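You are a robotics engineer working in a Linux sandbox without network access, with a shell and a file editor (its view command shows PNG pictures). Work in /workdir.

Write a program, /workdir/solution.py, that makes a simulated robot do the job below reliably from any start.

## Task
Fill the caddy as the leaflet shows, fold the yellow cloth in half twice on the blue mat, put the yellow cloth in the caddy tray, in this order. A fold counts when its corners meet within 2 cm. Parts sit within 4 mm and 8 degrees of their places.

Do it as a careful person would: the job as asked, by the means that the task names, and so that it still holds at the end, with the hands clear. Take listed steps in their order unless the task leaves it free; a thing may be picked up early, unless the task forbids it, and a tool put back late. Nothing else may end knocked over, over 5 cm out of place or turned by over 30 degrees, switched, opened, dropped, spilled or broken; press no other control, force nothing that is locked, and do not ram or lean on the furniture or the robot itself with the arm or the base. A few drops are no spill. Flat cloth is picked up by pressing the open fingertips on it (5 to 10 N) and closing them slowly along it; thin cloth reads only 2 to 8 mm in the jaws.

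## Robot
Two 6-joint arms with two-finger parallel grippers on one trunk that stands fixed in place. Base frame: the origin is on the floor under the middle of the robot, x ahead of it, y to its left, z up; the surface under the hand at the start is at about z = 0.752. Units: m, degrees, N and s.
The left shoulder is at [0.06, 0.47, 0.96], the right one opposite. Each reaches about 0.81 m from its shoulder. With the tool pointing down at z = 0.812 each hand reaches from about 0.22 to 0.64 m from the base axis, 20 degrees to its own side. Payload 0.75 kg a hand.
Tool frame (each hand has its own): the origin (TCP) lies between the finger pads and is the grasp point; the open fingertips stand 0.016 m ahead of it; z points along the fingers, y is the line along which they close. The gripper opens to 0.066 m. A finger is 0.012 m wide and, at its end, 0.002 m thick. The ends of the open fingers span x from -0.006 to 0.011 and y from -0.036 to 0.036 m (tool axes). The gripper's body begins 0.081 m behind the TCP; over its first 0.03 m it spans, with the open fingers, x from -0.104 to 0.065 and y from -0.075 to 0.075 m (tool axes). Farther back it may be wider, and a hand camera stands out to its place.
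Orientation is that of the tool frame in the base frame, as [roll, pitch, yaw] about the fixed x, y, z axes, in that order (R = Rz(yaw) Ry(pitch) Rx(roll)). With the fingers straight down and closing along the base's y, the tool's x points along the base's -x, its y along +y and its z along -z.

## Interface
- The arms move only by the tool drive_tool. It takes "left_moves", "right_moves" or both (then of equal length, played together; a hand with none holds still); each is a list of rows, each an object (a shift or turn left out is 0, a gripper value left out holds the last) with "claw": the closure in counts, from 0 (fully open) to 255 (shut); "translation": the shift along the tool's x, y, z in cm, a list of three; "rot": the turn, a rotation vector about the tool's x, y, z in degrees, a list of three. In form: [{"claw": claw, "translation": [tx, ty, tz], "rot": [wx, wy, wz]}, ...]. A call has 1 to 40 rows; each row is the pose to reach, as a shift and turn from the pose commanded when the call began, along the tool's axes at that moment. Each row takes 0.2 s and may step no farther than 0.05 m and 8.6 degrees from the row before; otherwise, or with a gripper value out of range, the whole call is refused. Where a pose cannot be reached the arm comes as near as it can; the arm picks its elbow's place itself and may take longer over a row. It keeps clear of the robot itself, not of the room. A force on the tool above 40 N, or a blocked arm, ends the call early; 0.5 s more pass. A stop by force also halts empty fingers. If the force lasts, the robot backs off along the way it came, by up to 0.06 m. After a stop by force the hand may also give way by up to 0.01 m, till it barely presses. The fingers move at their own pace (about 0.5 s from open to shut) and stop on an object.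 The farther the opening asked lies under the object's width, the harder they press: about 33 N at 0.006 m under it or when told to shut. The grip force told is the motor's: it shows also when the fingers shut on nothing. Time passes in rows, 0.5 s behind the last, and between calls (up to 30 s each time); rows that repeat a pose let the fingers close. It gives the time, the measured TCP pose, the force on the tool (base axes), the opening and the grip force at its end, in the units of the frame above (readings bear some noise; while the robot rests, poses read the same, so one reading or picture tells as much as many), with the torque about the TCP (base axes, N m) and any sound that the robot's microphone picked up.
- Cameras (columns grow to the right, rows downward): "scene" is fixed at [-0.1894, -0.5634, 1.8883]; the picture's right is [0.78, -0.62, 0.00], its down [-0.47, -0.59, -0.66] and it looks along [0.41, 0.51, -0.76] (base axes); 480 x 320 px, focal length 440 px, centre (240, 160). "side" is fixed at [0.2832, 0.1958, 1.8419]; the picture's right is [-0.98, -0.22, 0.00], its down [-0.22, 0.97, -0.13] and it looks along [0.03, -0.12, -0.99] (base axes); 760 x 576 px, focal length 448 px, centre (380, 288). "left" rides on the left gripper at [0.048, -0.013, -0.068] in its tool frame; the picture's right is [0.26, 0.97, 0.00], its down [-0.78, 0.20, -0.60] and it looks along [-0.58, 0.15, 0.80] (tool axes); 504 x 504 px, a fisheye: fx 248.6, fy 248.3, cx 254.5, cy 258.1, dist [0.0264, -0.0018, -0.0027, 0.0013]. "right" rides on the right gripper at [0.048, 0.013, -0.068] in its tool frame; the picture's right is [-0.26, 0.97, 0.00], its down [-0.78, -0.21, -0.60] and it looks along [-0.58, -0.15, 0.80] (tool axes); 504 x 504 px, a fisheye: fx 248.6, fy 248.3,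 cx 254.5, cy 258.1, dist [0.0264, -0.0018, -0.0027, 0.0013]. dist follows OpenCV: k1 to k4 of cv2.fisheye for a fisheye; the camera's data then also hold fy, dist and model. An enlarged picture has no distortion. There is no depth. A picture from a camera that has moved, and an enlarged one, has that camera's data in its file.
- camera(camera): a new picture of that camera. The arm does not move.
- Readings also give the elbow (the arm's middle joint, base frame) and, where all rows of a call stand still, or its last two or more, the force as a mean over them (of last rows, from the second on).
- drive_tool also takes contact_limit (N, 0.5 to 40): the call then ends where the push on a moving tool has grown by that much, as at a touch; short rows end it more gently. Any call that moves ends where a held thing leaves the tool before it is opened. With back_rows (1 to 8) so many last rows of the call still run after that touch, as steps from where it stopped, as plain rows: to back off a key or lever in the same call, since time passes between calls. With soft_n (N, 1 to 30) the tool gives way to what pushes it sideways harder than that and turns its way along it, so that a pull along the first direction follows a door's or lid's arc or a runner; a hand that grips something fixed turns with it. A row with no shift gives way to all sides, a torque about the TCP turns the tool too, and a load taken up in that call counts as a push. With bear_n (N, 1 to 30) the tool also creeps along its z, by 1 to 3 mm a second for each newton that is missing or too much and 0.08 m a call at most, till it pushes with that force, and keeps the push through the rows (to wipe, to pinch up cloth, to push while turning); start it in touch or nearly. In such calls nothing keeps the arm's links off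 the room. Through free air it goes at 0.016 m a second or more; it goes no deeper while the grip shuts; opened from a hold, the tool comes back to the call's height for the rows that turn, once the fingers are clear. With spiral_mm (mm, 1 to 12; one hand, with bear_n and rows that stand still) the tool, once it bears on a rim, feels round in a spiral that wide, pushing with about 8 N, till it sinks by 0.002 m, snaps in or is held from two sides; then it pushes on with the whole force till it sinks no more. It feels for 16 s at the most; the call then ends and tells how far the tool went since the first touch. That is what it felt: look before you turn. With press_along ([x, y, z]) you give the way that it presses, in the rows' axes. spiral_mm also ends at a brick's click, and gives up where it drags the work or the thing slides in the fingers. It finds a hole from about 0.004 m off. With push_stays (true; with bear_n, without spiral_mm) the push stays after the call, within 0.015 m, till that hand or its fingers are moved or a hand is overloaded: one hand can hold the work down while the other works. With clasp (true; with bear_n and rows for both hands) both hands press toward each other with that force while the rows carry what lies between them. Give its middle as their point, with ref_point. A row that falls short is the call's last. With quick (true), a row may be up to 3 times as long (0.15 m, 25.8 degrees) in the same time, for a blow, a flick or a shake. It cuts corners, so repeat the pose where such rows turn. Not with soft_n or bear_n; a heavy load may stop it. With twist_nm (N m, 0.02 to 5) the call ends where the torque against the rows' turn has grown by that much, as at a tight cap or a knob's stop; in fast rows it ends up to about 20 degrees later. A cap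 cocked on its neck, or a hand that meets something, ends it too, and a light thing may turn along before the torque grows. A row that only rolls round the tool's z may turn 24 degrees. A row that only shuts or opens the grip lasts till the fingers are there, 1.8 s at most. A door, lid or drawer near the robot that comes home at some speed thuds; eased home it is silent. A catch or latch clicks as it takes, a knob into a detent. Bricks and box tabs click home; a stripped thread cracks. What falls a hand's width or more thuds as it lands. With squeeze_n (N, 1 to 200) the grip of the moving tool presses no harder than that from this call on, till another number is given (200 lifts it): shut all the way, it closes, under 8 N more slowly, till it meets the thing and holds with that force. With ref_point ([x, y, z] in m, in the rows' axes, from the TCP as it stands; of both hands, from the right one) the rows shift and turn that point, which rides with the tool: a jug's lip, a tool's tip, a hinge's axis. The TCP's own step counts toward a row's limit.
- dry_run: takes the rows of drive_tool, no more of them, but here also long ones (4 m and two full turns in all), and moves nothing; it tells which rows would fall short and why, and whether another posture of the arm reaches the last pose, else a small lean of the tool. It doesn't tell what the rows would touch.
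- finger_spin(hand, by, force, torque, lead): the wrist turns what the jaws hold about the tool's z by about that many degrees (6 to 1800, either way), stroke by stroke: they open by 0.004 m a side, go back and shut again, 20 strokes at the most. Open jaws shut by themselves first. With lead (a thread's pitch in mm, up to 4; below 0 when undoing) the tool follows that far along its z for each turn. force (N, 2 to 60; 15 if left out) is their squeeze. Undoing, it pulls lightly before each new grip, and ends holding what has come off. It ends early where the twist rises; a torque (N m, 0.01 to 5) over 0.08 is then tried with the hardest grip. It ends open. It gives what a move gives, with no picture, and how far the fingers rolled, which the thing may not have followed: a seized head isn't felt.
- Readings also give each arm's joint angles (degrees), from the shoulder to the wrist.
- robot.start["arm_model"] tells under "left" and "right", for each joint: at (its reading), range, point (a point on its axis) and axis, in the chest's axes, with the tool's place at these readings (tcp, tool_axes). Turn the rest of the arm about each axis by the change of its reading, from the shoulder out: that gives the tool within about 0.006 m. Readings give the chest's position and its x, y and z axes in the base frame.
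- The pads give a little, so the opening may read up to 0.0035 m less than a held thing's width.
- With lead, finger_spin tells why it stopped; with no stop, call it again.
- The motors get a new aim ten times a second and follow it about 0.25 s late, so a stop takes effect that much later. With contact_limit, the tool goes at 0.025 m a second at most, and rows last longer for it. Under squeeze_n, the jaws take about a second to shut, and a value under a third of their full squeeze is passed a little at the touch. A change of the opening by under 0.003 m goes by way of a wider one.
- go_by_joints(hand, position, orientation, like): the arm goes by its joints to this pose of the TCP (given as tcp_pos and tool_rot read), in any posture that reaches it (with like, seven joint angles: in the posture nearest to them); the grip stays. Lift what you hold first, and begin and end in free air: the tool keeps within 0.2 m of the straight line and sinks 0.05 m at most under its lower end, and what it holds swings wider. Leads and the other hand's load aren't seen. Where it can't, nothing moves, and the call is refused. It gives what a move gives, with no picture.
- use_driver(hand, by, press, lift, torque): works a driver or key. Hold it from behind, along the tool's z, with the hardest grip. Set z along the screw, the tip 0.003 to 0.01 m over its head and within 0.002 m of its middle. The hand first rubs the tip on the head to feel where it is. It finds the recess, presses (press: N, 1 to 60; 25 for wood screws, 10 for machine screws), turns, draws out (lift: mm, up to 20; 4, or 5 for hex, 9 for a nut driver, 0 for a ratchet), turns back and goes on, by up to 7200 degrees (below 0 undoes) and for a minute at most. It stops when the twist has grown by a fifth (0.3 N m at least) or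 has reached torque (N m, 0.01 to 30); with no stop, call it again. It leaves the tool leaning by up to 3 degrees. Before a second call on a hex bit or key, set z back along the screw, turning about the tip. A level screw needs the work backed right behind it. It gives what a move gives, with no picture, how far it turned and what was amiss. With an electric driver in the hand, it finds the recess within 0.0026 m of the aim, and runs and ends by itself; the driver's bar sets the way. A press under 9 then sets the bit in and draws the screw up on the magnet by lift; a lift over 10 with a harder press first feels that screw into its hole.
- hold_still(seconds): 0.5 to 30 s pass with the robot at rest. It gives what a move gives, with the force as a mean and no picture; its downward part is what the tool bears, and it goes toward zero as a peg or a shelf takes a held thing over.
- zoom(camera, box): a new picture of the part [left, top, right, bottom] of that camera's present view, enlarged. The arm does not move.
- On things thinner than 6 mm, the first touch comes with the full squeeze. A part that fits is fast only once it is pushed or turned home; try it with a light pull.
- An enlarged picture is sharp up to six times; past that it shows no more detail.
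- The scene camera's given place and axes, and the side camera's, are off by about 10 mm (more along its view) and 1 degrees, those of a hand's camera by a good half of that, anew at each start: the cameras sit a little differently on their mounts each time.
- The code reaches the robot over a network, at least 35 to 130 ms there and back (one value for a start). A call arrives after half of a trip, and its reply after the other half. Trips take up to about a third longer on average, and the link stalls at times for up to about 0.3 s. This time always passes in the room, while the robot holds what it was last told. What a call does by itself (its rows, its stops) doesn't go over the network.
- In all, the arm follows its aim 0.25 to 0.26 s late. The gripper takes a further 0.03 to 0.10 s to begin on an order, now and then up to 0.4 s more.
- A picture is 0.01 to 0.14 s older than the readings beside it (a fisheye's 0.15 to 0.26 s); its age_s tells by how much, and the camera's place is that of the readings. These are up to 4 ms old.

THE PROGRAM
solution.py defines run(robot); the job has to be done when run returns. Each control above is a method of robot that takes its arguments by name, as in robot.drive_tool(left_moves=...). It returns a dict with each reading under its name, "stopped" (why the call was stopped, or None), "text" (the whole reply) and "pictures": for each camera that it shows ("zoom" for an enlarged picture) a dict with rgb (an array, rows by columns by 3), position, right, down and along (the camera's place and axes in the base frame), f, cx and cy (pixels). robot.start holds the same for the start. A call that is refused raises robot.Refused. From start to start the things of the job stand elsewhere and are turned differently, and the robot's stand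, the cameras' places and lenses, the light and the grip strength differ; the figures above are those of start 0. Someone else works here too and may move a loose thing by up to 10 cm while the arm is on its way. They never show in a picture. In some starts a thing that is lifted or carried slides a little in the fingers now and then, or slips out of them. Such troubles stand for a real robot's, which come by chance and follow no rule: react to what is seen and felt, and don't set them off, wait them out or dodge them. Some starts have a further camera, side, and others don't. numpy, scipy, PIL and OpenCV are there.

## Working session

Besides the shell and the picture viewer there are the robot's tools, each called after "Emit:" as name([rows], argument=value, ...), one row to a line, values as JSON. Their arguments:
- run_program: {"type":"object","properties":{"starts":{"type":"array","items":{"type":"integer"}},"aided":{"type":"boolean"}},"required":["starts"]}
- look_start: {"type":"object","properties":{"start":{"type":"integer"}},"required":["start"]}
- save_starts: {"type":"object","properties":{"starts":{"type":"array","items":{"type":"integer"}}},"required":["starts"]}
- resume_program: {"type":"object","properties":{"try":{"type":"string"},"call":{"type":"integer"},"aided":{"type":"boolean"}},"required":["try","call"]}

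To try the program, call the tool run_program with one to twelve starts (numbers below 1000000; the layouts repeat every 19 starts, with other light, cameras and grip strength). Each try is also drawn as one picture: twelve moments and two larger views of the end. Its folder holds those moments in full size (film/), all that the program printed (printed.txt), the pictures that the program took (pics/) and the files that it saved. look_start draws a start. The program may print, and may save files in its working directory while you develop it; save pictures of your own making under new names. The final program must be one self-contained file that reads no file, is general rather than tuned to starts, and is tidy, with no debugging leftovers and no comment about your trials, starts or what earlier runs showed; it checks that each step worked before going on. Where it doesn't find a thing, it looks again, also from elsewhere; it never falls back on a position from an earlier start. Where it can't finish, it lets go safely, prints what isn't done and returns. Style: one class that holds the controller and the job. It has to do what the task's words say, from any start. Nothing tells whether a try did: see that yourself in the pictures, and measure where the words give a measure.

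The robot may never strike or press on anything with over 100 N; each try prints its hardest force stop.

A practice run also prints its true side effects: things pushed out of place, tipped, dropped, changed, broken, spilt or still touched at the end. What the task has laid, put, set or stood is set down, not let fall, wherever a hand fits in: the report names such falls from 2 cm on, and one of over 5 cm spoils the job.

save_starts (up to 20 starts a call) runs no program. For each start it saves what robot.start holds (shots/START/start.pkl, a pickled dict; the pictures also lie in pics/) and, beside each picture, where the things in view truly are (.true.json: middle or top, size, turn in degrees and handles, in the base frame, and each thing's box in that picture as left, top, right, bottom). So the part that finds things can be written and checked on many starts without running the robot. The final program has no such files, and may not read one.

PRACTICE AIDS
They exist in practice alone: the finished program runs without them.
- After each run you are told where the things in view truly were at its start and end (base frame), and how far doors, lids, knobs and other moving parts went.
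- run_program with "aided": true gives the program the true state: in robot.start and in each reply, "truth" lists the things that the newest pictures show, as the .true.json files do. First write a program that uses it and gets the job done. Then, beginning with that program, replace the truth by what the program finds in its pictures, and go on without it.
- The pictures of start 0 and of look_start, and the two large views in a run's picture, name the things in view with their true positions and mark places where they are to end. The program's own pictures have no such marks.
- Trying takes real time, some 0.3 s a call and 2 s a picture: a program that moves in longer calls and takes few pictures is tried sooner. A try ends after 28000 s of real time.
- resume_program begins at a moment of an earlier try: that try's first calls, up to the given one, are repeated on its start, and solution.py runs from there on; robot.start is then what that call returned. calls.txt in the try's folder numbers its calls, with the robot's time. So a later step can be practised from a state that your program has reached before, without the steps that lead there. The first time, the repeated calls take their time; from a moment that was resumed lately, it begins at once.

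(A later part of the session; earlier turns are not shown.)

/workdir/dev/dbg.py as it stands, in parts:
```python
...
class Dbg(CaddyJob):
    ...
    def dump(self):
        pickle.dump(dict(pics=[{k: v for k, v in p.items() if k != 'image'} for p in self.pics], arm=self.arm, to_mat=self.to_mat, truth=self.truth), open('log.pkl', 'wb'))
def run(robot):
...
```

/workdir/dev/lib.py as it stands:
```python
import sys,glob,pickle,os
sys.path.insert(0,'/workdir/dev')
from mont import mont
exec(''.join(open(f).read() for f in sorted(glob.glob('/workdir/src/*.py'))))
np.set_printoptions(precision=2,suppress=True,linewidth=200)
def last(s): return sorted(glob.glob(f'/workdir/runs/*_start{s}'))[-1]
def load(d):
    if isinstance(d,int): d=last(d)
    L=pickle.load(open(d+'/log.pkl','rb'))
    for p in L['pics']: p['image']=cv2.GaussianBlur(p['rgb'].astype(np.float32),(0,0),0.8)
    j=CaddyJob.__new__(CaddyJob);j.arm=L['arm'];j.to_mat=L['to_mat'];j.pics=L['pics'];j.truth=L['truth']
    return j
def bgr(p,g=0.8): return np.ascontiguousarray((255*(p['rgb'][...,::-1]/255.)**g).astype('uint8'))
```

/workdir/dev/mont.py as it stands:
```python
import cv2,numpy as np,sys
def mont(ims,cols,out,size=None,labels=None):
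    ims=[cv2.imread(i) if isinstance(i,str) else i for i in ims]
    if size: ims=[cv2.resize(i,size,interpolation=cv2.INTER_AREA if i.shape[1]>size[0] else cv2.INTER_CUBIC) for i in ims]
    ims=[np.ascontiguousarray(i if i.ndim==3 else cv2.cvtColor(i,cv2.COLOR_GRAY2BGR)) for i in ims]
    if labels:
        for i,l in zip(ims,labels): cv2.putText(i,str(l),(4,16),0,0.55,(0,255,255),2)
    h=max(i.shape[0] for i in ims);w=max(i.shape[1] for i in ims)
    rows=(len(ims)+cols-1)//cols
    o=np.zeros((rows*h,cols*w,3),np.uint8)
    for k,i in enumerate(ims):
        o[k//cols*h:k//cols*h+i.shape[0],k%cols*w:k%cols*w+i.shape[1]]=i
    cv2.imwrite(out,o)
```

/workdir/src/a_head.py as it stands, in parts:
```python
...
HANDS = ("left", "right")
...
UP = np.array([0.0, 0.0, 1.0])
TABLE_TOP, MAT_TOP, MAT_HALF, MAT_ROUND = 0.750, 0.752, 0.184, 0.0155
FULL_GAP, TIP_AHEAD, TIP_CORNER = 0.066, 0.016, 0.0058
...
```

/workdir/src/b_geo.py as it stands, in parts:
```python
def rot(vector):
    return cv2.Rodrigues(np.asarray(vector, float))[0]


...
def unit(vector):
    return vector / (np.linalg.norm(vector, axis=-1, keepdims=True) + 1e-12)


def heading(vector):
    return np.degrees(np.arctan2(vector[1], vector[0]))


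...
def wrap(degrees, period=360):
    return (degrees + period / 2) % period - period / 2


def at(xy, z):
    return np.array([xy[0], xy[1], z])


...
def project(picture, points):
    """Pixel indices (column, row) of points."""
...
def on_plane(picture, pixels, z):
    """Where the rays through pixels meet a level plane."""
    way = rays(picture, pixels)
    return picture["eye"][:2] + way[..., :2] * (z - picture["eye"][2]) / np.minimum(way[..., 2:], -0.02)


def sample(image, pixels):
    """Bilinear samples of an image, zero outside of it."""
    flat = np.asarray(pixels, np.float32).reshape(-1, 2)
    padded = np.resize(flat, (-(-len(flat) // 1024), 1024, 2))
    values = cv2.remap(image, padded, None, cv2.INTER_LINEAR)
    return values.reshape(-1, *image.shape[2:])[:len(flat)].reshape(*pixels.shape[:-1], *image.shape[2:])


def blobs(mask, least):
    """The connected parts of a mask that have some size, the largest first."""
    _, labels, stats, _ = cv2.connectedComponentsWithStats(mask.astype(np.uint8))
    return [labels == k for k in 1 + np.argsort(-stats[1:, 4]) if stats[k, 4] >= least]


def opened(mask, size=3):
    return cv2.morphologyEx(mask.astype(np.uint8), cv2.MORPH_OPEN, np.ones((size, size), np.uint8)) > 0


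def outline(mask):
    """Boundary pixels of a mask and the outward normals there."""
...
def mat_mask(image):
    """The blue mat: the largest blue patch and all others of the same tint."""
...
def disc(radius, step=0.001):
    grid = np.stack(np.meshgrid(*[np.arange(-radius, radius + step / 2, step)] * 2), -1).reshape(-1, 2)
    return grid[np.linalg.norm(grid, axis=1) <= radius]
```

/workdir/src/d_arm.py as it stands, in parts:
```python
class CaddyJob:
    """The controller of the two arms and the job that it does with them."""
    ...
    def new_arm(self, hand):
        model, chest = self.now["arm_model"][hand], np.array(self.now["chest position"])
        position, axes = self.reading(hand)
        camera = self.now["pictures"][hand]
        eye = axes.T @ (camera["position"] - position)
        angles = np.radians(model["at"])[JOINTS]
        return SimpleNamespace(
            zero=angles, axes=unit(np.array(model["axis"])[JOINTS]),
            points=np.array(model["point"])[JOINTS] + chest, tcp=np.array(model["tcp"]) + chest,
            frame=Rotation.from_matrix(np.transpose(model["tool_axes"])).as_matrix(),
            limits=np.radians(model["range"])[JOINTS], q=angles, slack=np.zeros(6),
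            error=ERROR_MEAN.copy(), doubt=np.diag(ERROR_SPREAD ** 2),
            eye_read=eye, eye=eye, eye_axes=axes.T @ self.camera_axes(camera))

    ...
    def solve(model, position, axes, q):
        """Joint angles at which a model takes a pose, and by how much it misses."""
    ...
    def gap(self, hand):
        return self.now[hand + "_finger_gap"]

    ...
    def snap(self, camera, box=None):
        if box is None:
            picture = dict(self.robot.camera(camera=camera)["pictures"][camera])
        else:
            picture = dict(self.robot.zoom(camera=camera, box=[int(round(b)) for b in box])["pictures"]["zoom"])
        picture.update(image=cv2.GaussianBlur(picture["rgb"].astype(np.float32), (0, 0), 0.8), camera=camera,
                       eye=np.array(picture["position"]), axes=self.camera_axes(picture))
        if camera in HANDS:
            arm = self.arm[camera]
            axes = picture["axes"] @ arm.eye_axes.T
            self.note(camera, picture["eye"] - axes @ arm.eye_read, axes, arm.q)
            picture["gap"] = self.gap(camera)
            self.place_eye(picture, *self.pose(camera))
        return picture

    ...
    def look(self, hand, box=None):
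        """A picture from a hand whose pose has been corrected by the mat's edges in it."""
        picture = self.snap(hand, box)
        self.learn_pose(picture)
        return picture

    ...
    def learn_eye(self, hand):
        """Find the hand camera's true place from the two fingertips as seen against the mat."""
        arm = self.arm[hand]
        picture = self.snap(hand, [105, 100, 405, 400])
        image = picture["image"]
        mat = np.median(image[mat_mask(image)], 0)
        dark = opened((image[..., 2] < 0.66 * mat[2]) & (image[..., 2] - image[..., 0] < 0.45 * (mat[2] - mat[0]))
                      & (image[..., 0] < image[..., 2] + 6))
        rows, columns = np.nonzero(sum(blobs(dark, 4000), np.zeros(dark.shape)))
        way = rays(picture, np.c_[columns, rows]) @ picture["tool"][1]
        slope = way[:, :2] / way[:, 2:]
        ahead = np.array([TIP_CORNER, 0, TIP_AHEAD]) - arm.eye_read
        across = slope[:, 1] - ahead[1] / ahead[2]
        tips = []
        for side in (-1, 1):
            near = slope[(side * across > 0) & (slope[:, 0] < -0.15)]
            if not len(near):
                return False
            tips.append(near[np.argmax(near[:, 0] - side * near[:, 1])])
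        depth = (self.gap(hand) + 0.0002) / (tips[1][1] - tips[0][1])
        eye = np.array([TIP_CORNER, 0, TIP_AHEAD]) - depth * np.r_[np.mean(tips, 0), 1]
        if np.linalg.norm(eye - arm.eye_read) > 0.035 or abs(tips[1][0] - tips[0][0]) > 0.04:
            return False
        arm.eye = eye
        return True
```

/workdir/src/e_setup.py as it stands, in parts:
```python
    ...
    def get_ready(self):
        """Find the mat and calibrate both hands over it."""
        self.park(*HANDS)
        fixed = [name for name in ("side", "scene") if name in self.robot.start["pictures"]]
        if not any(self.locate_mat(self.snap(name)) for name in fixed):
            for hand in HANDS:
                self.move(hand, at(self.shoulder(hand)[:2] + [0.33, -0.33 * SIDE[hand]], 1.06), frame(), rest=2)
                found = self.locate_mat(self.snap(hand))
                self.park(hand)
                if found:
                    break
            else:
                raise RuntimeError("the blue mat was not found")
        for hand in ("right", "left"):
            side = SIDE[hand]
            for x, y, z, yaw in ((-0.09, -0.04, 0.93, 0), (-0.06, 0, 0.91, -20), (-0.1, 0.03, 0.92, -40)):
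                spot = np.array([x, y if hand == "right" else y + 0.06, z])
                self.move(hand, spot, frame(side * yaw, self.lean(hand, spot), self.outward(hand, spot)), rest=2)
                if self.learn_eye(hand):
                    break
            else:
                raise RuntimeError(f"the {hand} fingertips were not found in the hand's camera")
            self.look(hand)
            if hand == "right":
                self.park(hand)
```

```bash
cd /workdir; cat > src/c_shapes.py <<'E'


# Colours once the mat has been given its known one: ranges of hue, saturation and brightness.
MAT_COLOUR = np.array([55, 80, 105], np.float32)
BLUE, WHITE, RED, DARK, GREEN, ORANGE, PURPLE = range(1, 8)
COLOURS = {DARK: (-180, 180, 0, 0.38, 0, 62), WHITE: (-180, 180, 0, 0.15, 112, 999),
           BLUE: (-163, -135, 0.56, 1, 50, 999), RED: (-18, 12, 0.42, 1, 40, 999), GREEN: (115, 170, 0.33, 1, 35, 999),
           ORANGE: (12, 33, 0.56, 1, 70, 999), PURPLE: (-115, -55, 0.2, 1, 40, 999)}


def colour_labels(image):
    hue, saturation, brightness = np.moveaxis(cv2.cvtColor(image, cv2.COLOR_RGB2HSV), -1, 0)
    labels = np.zeros(hue.shape, np.uint8)
    for colour, limits in COLOURS.items():
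        labels[np.all([(value >= limits[2 * k]) & (value <= limits[2 * k + 1])
                       for k, value in enumerate((wrap(hue), saturation, brightness))], 0)] = colour
    return labels


def label_at(picture, points):
    pixels = np.rint(project(picture, points)).astype(int)
    rows, columns = picture["labels"].shape
    return picture["labels"][np.clip(pixels[..., 1], 0, rows - 1), np.clip(pixels[..., 0], 0, columns - 1)]


def solid(sides, profile, shift=(0, 0), stretch=(1, 1)):
    """Points on the edges of a turned or square body; its profile is rows of height, radius (mm) and colour.

    Each row of the result is a point, its piece of edge, the normals of its own and of the next face,
    and the colours of these two.
    """
    angles = (np.arange(sides + 1) + 0.5) * 2 * np.pi / sides
    ring = np.c_[np.cos(angles), np.sin(angles)] / np.cos(np.pi / sides) * stretch
    grid = np.array([np.c_[ring * r + shift, np.full(sides + 1, z)] for z, r, _ in profile]) / 1000
    normals = unit(np.cross(grid[1:, 1:] - grid[:-1, :-1], grid[1:, :-1] - grid[:-1, 1:]))
    rows = []
    for k, j in np.ndindex(normals.shape[:2]):
        corners = [grid[k, j], grid[k, j + 1], grid[k + 1, j + 1], grid[k + 1, j], grid[k, j]]
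        others = [(max(k - 1, 0), j), (k, (j + 1) % sides), (min(k + 1, len(normals) - 1), j), (k, j - 1)]
        for a, b, other in zip(corners, corners[1:], others):
            count = int(np.ceil(np.linalg.norm(b - a) / 0.003))
            rows += [np.r_[a + (n + 0.5) / count * (b - a), (b - a) / count, normals[k, j], normals[other],
                           profile[k][2], profile[other[0]][2]] for n in range(count)]
    return np.array(rows)


def make_item(name, sides, grip, socket, key, profile):
    """An item with the height of its grip, the place of its socket along the bar (mm) and its telling colours."""
    profile = [(0, 0, profile[0][2])] + profile + [(profile[-1][0], 0, profile[-1][2])]
    heights, radii, colours = np.array(profile).T / [[1000], [1000], [1]]
    return SimpleNamespace(
        name=name, square=sides == 4, edges=solid(sides, profile), heights=heights, radii=radii,
        height=heights[-1], radius=radii.max(), grip=grip / 1000, socket=np.array([0.1, socket / 1000]),
        keys={c: np.mean(heights[np.nonzero(colours == c)[0][[0, -1]] + [0, colours[-1] != c]]) for c in key})


# The kit in the leaflet's order. The sockets lie in that order along the bar, from its left end.
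ITEMS = [
    make_item("mist bottle", 32, 58, 76, (WHITE, BLUE),
              [(0, 16, BLUE), (70, 16, BLUE), (81, 10.5, WHITE), (110.5, 10.5, WHITE), (112, 9, WHITE)]),
    make_item("dusting brush", 32, 76, 33, (RED, DARK),
              [(0, 12, RED), (48, 12, 0), (60, 11.5, DARK), (82, 15.3, DARK), (89, 13, DARK), (93, 8, DARK)]),
    make_item("swab box", 4, 62, -8, (GREEN,), [(0, 13, GREEN), (80, 13, GREEN)]),
    make_item("lens pen", 32, 66, -45, (ORANGE,), [(0, 10, DARK), (58, 10, ORANGE), (90, 9.8, ORANGE), (92, 8, ORANGE)]),
    make_item("dropper bottle", 32, 54, -80, (PURPLE, WHITE),
              [(0, 11.5, PURPLE), (56, 11.5, PURPLE), (62, 7.9, WHITE), (72, 7.9, WHITE), (86, 4, WHITE)]),
]

BAR_TOP, SOCKET_FLOOR, TRAY_MIDDLE, CADDY_HALF = 0.784, 0.754, np.array([-0.028, 0]), np.array([0.128, 0.1])
CADDY = SimpleNamespace(heights=[0], radii=[0], edges=np.concatenate(
    [solid(4, [(2, 1, WHITE), (34, 1, WHITE), (34, 0, WHITE)], (100, 0), (28, 100)),
     solid(4, [(2, 100, WHITE), (17, 100, WHITE), (17, 0, WHITE)], (-28, 0))]
    + [solid(4 if item.square else 32, [(34, half + 1, WHITE), (34, half, WHITE), (33, half, WHITE)], 1000 * item.socket)
       for item in ITEMS for half in [1000 * item.radii[1] + 1.5]]))


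def finger_distance(points, gap):
    """Rough distance from the fingers of points given in the tool's axes."""
    x, y, back = points[..., 0], np.abs(points[..., 1]) - gap / 2, TIP_AHEAD - points[..., 2]
    return np.max([-back, -0.004 - 0.17 * back - x, x - TIP_CORNER - 0.35 * back, -y, y - 0.003 - 0.32 * back], 0)


def in_view(picture, points):
    """Which points a hand camera's picture covers and the fingers leave free."""
    pixels, size = project(picture, points), np.array(picture["rgb"].shape[1::-1])
    way = unit(points - picture["eye"])
    position, axes = picture["tool"]
    reach = np.minimum(np.arange(0.02, 0.13, 0.003), np.linalg.norm(points - picture["eye"], axis=1)[:, None] - 0.004)
    passed = (picture["eye"] + reach[..., None] * way[:, None] - position) @ axes
    return (((pixels > 4) & (pixels < size - 5)).all(1) & (way @ picture["axes"][:, 2] > 0.5)
            & (finger_distance(passed, picture["gap"]).min(1) > 0.0005))


def contour(picture, shape, pose, floor=0.0):
    """The visible outlines of a shape's colours: points, outward directions, colours and shares of the whole."""
    origin, axes = pose
    edges = shape.edges
    view = unit((picture["eye"] - origin) @ axes - edges[:, :3])
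    keep = (((edges[:, 6:9] * view).sum(1) > 0) & (edges[:, 12] > 0)
            & (((edges[:, 9:12] * view).sum(1) <= 0) | (edges[:, 12] != edges[:, 13])))
    edges, view = edges[keep], view[keep]
    passed = edges[:, None, :3] + np.arange(0.002, 0.11, 0.002)[:, None] * view[:, None]
    covered = np.linalg.norm(passed[..., :2], axis=-1) < np.interp(passed[..., 2], shape.heights, shape.radii, 0, 0) - 4e-4
    points, outward = origin + edges[:, :3] @ axes.T, np.cross(edges[:, 3:6], view) @ axes.T
    lengths = np.linalg.norm(outward, axis=1) * (~covered.any(1) & (points[:, 2] > floor))
    keep = (lengths > 0) & in_view(picture, points)
    return points[keep], unit(outward[keep]), edges[keep, 12], lengths[keep] / (lengths.sum() + 1e-9)


def match(picture, shape, pose, shifts=np.zeros((1, 3)), floor=0.0, width=0.0025):
    """The shift at which a shape's colours end best at its outlines, as a score up to 1 and a pose."""
    points, outward, colours, shares = contour(picture, shape, pose, floor)
    inside, outside = (label_at(picture, points + step * outward + shifts[:, None]) == colours for step in (-width, width))
    scores = (inside & ~outside) @ shares / max(shares.sum(), 0.45)
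    return scores.max(), (pose[0] + shifts[scores >= 0.97 * scores.max()].mean(0), pose[1])


def refine(picture, shape, pose, shifts, turns, pivot, floor=0.0):
    """Fit a shape to the edges in a picture. Shifts and turns about the pivot are its freedoms, as long as their spreads."""
    shifts, turns = np.reshape(shifts, (-1, 3)), np.reshape(turns, (-1, 3))
    origin, axes = pose
    x = np.zeros(len(shifts) + len(turns))
    for reach in (0.003, 0.002, 0.0015, 0.001, 0.001):
        points, outward, colours, shares = contour(picture, shape, pose, floor)
        if len(points) < 10:
            break
        pixel = np.median(np.linalg.norm(points - picture["eye"], axis=1)) / picture["f"]
        steps = np.linspace(-1, 1, 25) * max(reach, 2 * pixel)
        near, far = (sample(picture["image"], project(picture, points[:, None] + (steps + s)[:, None] * outward[:, None]))
                     for s in (-pixel, pixel))
        slope = np.linalg.norm(np.sqrt(far) - np.sqrt(near), axis=-1)
        peak = (slope / (slope.max(1, keepdims=True) + 1e-6)) ** 8
        off = peak @ steps / (peak.sum(1) + 1e-6)
        right = label_at(picture, points + (off - max(0.001, 2 * pixel))[:, None] * outward) == colours
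        weight = right * np.minimum(slope.max(1), 1) / (1 + (3 * off / steps[-1]) ** 2) / (0.0006 + 0.5 * pixel) ** 2
        jacobian = np.c_[outward @ shifts.T, np.cross(points - pivot, outward) @ turns.T]
        x += np.linalg.solve(jacobian.T * weight @ jacobian + np.eye(len(x)), jacobian.T * weight @ off - x)
        turn = rot(x[len(shifts):] @ turns)
        pose = pivot + turn @ (origin - pivot) + x[:len(shifts)] @ shifts, turn @ axes
    return pose


def ground(xy):
    return MAT_TOP if np.abs(xy[:2]).max() < MAT_HALF else TABLE_TOP


def standing(xy, yaw=0.0, z=None):
    return at(xy, ground(xy) if z is None else z), rot(UP * np.radians(yaw))


def is_upright(pose):
    return pose[1][2, 2] > 0.9


def level_shifts(radius, step):
    return np.pad(disc(radius, step), ((0, 0), (0, 1)))


def fit_resting(picture, item, guesses, radius=0.012):
    """The best of some poses of an item on the table, fitted to a picture, with its score."""
    shifts = level_shifts(radius, radius / 6)
    score, pose = max((match(picture, item, guess, shifts) for guess in guesses), key=lambda found: found[0])
    if score > 0.25:
        pose = refine(picture, item, pose, 0.005 * np.eye(3)[:2], UP * 0.2 * (item.square or not is_upright(pose)),
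                      pose[0] + pose[1][:, 2] * item.height / 2)
        score = match(picture, item, pose)[0]
    return score, pose


def find_item(picture, item):
    """Search a picture for an item, standing or lying; gives its score and pose."""
    spots = []
    for colour, height in item.keys.items():
        for blob in blobs(opened(picture["labels"] == colour, 2), 12)[:8]:
            pixel = np.mean(np.nonzero(blob), 1)[::-1]
            xy = on_plane(picture, pixel, TABLE_TOP + height)
            area = blob.sum() * (np.linalg.norm(at(xy, TABLE_TOP + height) - picture["eye"]) / picture["f"]) ** 2
            if 4e-5 < area < 0.006 and np.abs(xy).max() < 0.62:
                spots.append((xy, on_plane(picture, pixel, TABLE_TOP + item.radius), height))
    found = [fit_resting(picture, item, [standing(xy, yaw) for yaw in range(0, 90, 15 if item.square else 90)], 0.018)
             for xy, _, _ in spots]
    if not any(score > 0.62 for score, _ in found):
        for _, xy, height in spots:
            turns = [rot(UP * np.radians(yaw)) @ rot([0, np.pi / 2, 0]) for yaw in range(0, 360, 12)]
            found.append(fit_resting(picture, item, [(at(xy, ground(xy) + item.radius) - height * axes[:, 2], axes)
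                                                     for axes in turns]))
    return max(found, key=lambda one: one[0], default=(0.0, None))


def fit_caddy(picture, guesses, radius):
    shifts = level_shifts(radius, radius / 6)
    _, pose = max((match(picture, CADDY, guess, shifts, width=0.003) for guess in guesses), key=lambda found: found[0])
    pose = refine(picture, CADDY, pose, 0.005 * np.eye(3)[:2], UP * 0.03, pose[0] + 0.1 * pose[1][:, 0])
    return match(picture, CADDY, pose)[0], pose


def find_caddy(picture):
    """Search a picture for the caddy; gives its score and pose."""
    guesses = []
    white = cv2.morphologyEx((picture["labels"] == WHITE).astype(np.uint8), cv2.MORPH_CLOSE, np.ones((5, 5)))
    for blob in blobs(opened(white, 5), 2000):
        middle, size, angle = cv2.minAreaRect(on_plane(picture, outline(blob)[0], TABLE_TOP + 0.02).astype(np.float32))
        if 0.15 < min(size) and max(size) < 0.34:
            guesses += [standing(middle, angle + turn + nudge, TABLE_TOP) for turn in range(0, 360, 90) for nudge in (-3, 0, 3)]
    return fit_caddy(picture, guesses, 0.021) if guesses else (0.0, None)
E
python3 - <<'E'
import re
s=open('src/d_arm.py').read()
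s=s.replace("eye_read=eye, eye=eye, eye_axes","gain=np.float32(1), eye_read=eye, eye=eye, eye_axes")
s=s.replace("""            picture["gap"] = self.gap(camera)
""","""            picture["image"] *= arm.gain
            picture.update(gap=self.gap(camera), labels=colour_labels(picture["image"]))
""")
s=s.replace("""        arm.eye = eye
        return True""","""        arm.eye = eye
        return True""")
open('src/d_arm.py','w').write(s)
s=open('src/e_setup.py').read()
s=s.replace("""            self.look(hand)
            if hand""","""            image = self.look(hand)["image"]
            self.arm[hand].gain = MAT_COLOUR / np.median(image[mat_mask(image)], 0)
            if hand""")
open('src/e_setup.py','w').write(s)
s=open('dev/lib.py').read()
s=s.replace("    j=CaddyJob.__new__","""    for h,k in(('right',2),('left',4)):
        if not hasattr(L['arm'][h],'gain'): p=L['pics'][k];L['arm'][h].gain=MAT_COLOUR/np.median(p['image'][mat_mask(p['image'])],0)
    for p in L['pics']:
        if p['camera'] in HANDS: p['image']*=L['arm'][p['camera']].gain;p['labels']=colour_labels(p['image'])
    j=CaddyJob.__new__""")
s+='''
NAMES=['screen mist bottle','dusting brush','swab box','lens pen','dropper bottle']
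def draw(p,shape,pose,im=None,k=1,col=(0,255,255),floor=0):
    if im is None: im=cv2.resize(bgr(p),None,fx=k,fy=k,interpolation=cv2.INTER_CUBIC)
    for u in project(p,contour(p,shape,pose,floor)[0]): cv2.circle(im,tuple(np.rint(((u+.5)*k-.5)*8).astype(int)),8,col,-1,cv2.LINE_AA,3)
    return im
PAL=np.array([[128,128,128],[255,100,0],[255,255,255],[0,0,255],[0,0,0],[0,200,0],[0,140,255],[200,0,160]],np.uint8)
'''
open('dev/lib.py','w').write(s)
E
sed -i "s/if k != 'image'}/if k not in ('image', 'labels')}/" dev/dbg.py
cat > dev/a11.py <<'E'
from lib import *
import time
ims=[]
for s in(1,18):
  j=load(s);o=at(j.truth['blue mat']['top'],0)
  for i,it in enumerate(ITEMS):
    c=np.array(j.truth[NAMES[i]]['centre'])-o;out=[]
    for k in (6,7,8+4*i,9+4*i,10+4*i,11+4*i):
        p=j.pics[k];t=time.time();sc,pose=find_item(p,it)
        out.append('%.2f %s%s %.1fs'%(sc,((pose[0]-c)[:2]*1000).round(1) if pose else '','' if not pose or is_upright(pose) else 'L',time.time()-t))
        if s==18 and k in(9+4*i,11+4*i) and pose: ims.append(cv2.resize(draw(p,it,pose),(400,400),interpolation=cv2.INTER_AREA))
    print(s,it.name[:4],' | '.join(out))
  c=np.array(j.truth['cleaning caddy']['centre'])-o
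  for k in(28,30,31,32,34):
    p=j.pics[k];t=time.time();sc,pose=find_caddy(p)
    if not pose: print('none');sc,pose=fit_caddy(p,[standing(c,0,.75)],0.006)
    print(k,'%.2f'%sc,((pose[0]+0.1*pose[1][:,0]-c-[.1,0,0])[:2]*1000).round(1),heading(pose[1][:,0]).round(2),time.time()-t)
    if s==18 and k in(30,32): ims.append(cv2.resize(draw(p,CADDY,pose),(400,400)))
mont(ims,4,'v/a.png');print(j.pics[9]['rgb'].shape)
E
python3 dev/a11.py
```

```text
1 mist 0.48 [0.3 0. ] 0.6s | 0.40 [ 0. -2.] 0.5s | 0.62 [ 0.2 -0.5] 0.8s | 0.66 [ 0.7 -0.2] 0.1s | 0.56 [-1.9 -4.4] 0.8s | 0.56 [-1.8 -4.2] 0.3s
1 dust 1.00 [0.  0.2] 0.1s | 0.57 [-0.7 -2.7] 0.7s | 0.83 [1.9 0.9] 0.1s | 0.82 [1.7 1.1] 0.1s | 0.75 [-1.7 -3. ] 0.1s | 0.74 [-1.6 -3.1] 0.1s
1 swab 0.87 [ 0.  -1.6] 0.1s | 0.84 [ 0.6 -2.3] 0.0s | 0.98 [-1.  -0.2] 0.0s | 0.99 [-0.9  0. ] 0.0s | 0.99 [-1.8 -2.8] 0.0s | 0.99 [-1.5 -2.9] 0.0s
1 lens 0.85 [ 1.  -0.7] 0.0s | 0.80 [ 1.1 -1.1] 0.0s | 0.89 [-0.5  0.7] 0.0s | 0.90 [-0.1  1. ] 0.0s | 0.87 [-1.  -1.6] 0.0s | 0.89 [-0.5 -1.9] 0.0s
1 drop 0.86 [ 0.1 -0.8] 0.1s | 0.70 [ 0.1 -1.5] 0.1s | 0.81 [-1.3  0.3] 0.1s | 0.83 [-1.1  0.5] 0.1s | 0.75 [-1.9 -1.4] 0.1s | 0.76 [-1.7 -1.5] 0.1s
none
28 0.58 [-0.3 -4.6] 0.21 0.06055784225463867
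30 0.64 [0.3 0.6] 0.15 0.2518315315246582
31 0.39 [-62.6 112.1] 90.0 0.135237455368042
32 0.64 [-0.5  1.3] 0.09 0.18524837493896484
34 0.39 [ -68.2 -113.5] -92.02 0.23985075950622559
18 mist 0.66 [ 1.2 -0.7] 0.1s | 0.62 [ 0.3 -2. ] 0.1s | 0.70 [ 1.6 -0.8] 0.1s | 0.73 [ 1.2 -0.5] 0.1s | 0.68 [ 0.8 -1.8] 0.1s | 0.72 [ 0.7 -1.8] 0.0s
18 dust 0.47 [0.  0.7] 0.5s | 0.60 [ 0.3 -0.9] 0.3s | 0.64 [ 2.7 -0. ] 0.1s | 0.69 [2.8 0.1] 0.1s | 0.67 [ 1.3 -2.3] 0.1s | 0.69 [ 1.4 -2.5] 0.1s
18 swab 0.93 [ 0.7 -0.8] 0.0s | 0.91 [ 1.8 -1. ] 0.0s | 0.97 [ 1.9 -0.1] 0.0s | 1.00 [ 1.8 -0.2] 0.0s | 0.74 [ 2.6 -0.7] 0.0s | 0.87 [ 2.7 -0.6] 0.0s
18 lens 0.79 [ 0.1 -1.1] 0.0s | 0.69 [ 0.8 -1.3] 0.0s | 0.64 [-0.1 -1.3] 0.0s | 0.64 [ 0.9 -1.1] 0.0s | 0.87 [ 1.9 -1.4] 0.0s | 0.86 [ 2.  -1.5] 0.0s
18 drop 0.86 [ 0.2 -1. ] 0.1s | 0.65 [ 0.4 -1.3] 0.1s | 0.86 [ 0.7 -0.4] 0.1s | 0.86 [ 0.8 -0.2] 0.0s | 0.61 [ 1.4 -0.9] 0.6s | 0.61 [ 1.5 -1. ] 0.2s
none
28 0.47 [-0.5 -1.2] -0.24 0.04999065399169922
30 0.76 [0.8 1. ] -0.01 0.21224164962768555
31 0.43 [ -62.3 -112.8] -89.98 0.11089396476745605
32 0.67 [-0.1  1.6] -0.09 0.16321301460266113
34 0.37 [ -64.4 -105.8] -89.88 0.22678327560424805
(504, 504, 3)
```

View /workdir/v/a.png

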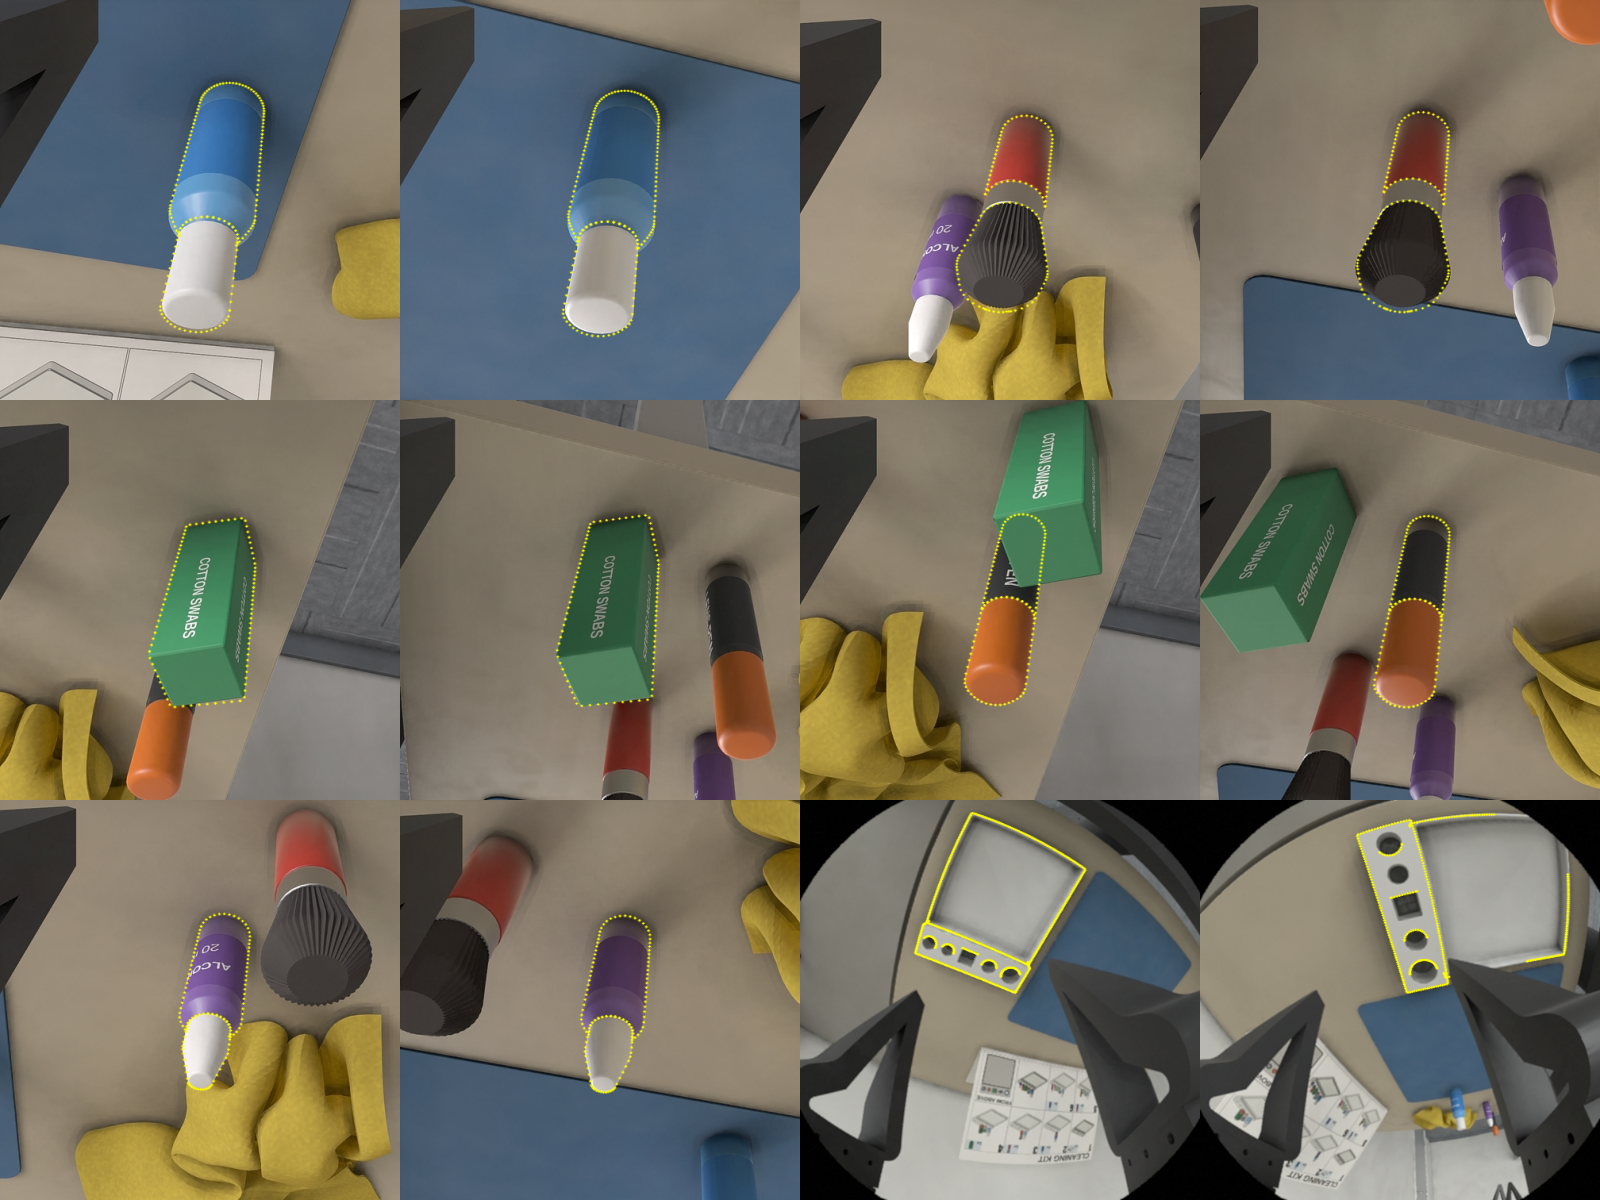

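```bash
cd /workdir; cat > dev/a12.py <<'E'
from lib import *
J=[load(1),load(18)]
def offs(p,it,pose,reach=0.002):
    P,O,C,S=contour(p,it,pose,0.765);px=0.00022;st=np.linspace(-reach,reach,41)
    a,b=(sample(p['image'],project(p,P[:,None]+(st+s)[:,None]*O[:,None])) for s in(-px,px))
    sl=np.linalg.norm(np.sqrt(a)-np.sqrt(b),axis=-1);pk=(sl/sl.max(1,keepdims=True))**8;off=pk@st/pk.sum(1)
    return np.average(np.minimum(np.abs(off),0.001),weights=S*np.minimum(sl.max(1),1))*1000
def prof(i,v):
    if i==0: return [(0,16,BLUE),(v[0],16,BLUE),(v[1],v[2],WHITE),(112-v[3],v[2],WHITE),(112,v[2]-v[3],WHITE)]
    if i==1: return [(0,12,RED),(v[0],12,0),(v[1],v[2],DARK),(v[3],v[4],DARK),(v[5],v[6],DARK),(93,v[7],DARK)]
    if i==3: return [(0,10,DARK),(v[0],v[1],ORANGE),(92-v[2],v[1],ORANGE),(92,v[1]-v[2],ORANGE)]
    if i==4: return [(0,11.5,PURPLE),(v[0],11.5,PURPLE),(v[1],v[2],WHITE),(v[3],v[2],WHITE),(86,v[4],WHITE)]
V={0:[70,83,10.5,1.5],1:[49,61,11.5,82,15,89,12,7.5],3:[58,9.8,2],4:[56,63,7.9,72,4]}
for i in V:
    D=[]
    for j in J:
        for k in(9+4*i,11+4*i):
            p=j.pics[k];D.append([p,find_item(p,ITEMS[i])[1]])
    def cost(v):
        it=make_item('',32,0,0,(),prof(i,v));r=[]
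        for d in D:
            pose=refine(d[0],it,d[1],np.diag([.005,.005,.0003]),np.zeros(3),d[1][0],0.765);r.append(offs(d[0],it,pose))
        return np.mean(r)
    v=np.array(V[i],float);c=cost(v);c0=c
    for step in(1,1,.5,.5,.25):
        for k in range(len(v)):
            for s in(step,-step):
                w=v.copy();w[k]+=s*(1 if v[k]>30 else .5);e=cost(w)
                if e<c: v,c=w,e;break
    print(i,v,c0,c,flush=True)
E
time python3 dev/a12.py
```

```text
0 [73.25 84.   10.5   1.75] 0.28237783533255645 0.1444401003702449
1 [49.5  61.   11.   83.25 15.62 88.75 12.12  6.62] 0.33385830570176145 0.2107557850556472
3 [58.    9.93  2.12] 0.17550699515900642 0.17000261602363576
4 [56.   62.5   7.9  72.75  4.  ] 0.16585003801690418 0.12806402870483063
real	0m23.618s
user	0m23.435s
sys	0m0.383s
```

```bash
cd /workdir; python3 - <<'E'
s=open('src/c_shapes.py').read()
s=s.replace("[(0, 16, BLUE), (70, 16, BLUE), (81, 10.5, WHITE), (110.5, 10.5, WHITE), (112, 9, WHITE)]","[(0, 16, BLUE), (73, 16, BLUE), (84, 10.5, WHITE), (110.2, 10.5, WHITE), (112, 8.8, WHITE)]")
s=s.replace("[(0, 12, RED), (48, 12, 0), (60, 11.5, DARK), (82, 15.3, DARK), (89, 13, DARK), (93, 8, DARK)]","[(0, 12, RED), (49.5, 12, 0), (61, 11, DARK), (83, 15.5, DARK), (89, 12, DARK), (93, 6.7, DARK)]")
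s=s.replace("(62, 7.9, WHITE), (72, 7.9, WHITE)","(62.5, 7.9, WHITE), (72.7, 7.9, WHITE)")
open('src/c_shapes.py','w').write(s)
E
cat > dev/a13.py <<'E'
from lib import *
ims=[]
for s in(1,18):
  j=load(s)
  for k in(6,7,10,11): ims.append(PAL[j.pics[k]['labels']])
mont(ims,4,'v/a.png',(400,400))
E
python3 dev/a13.py
```

```text
(no output)
```

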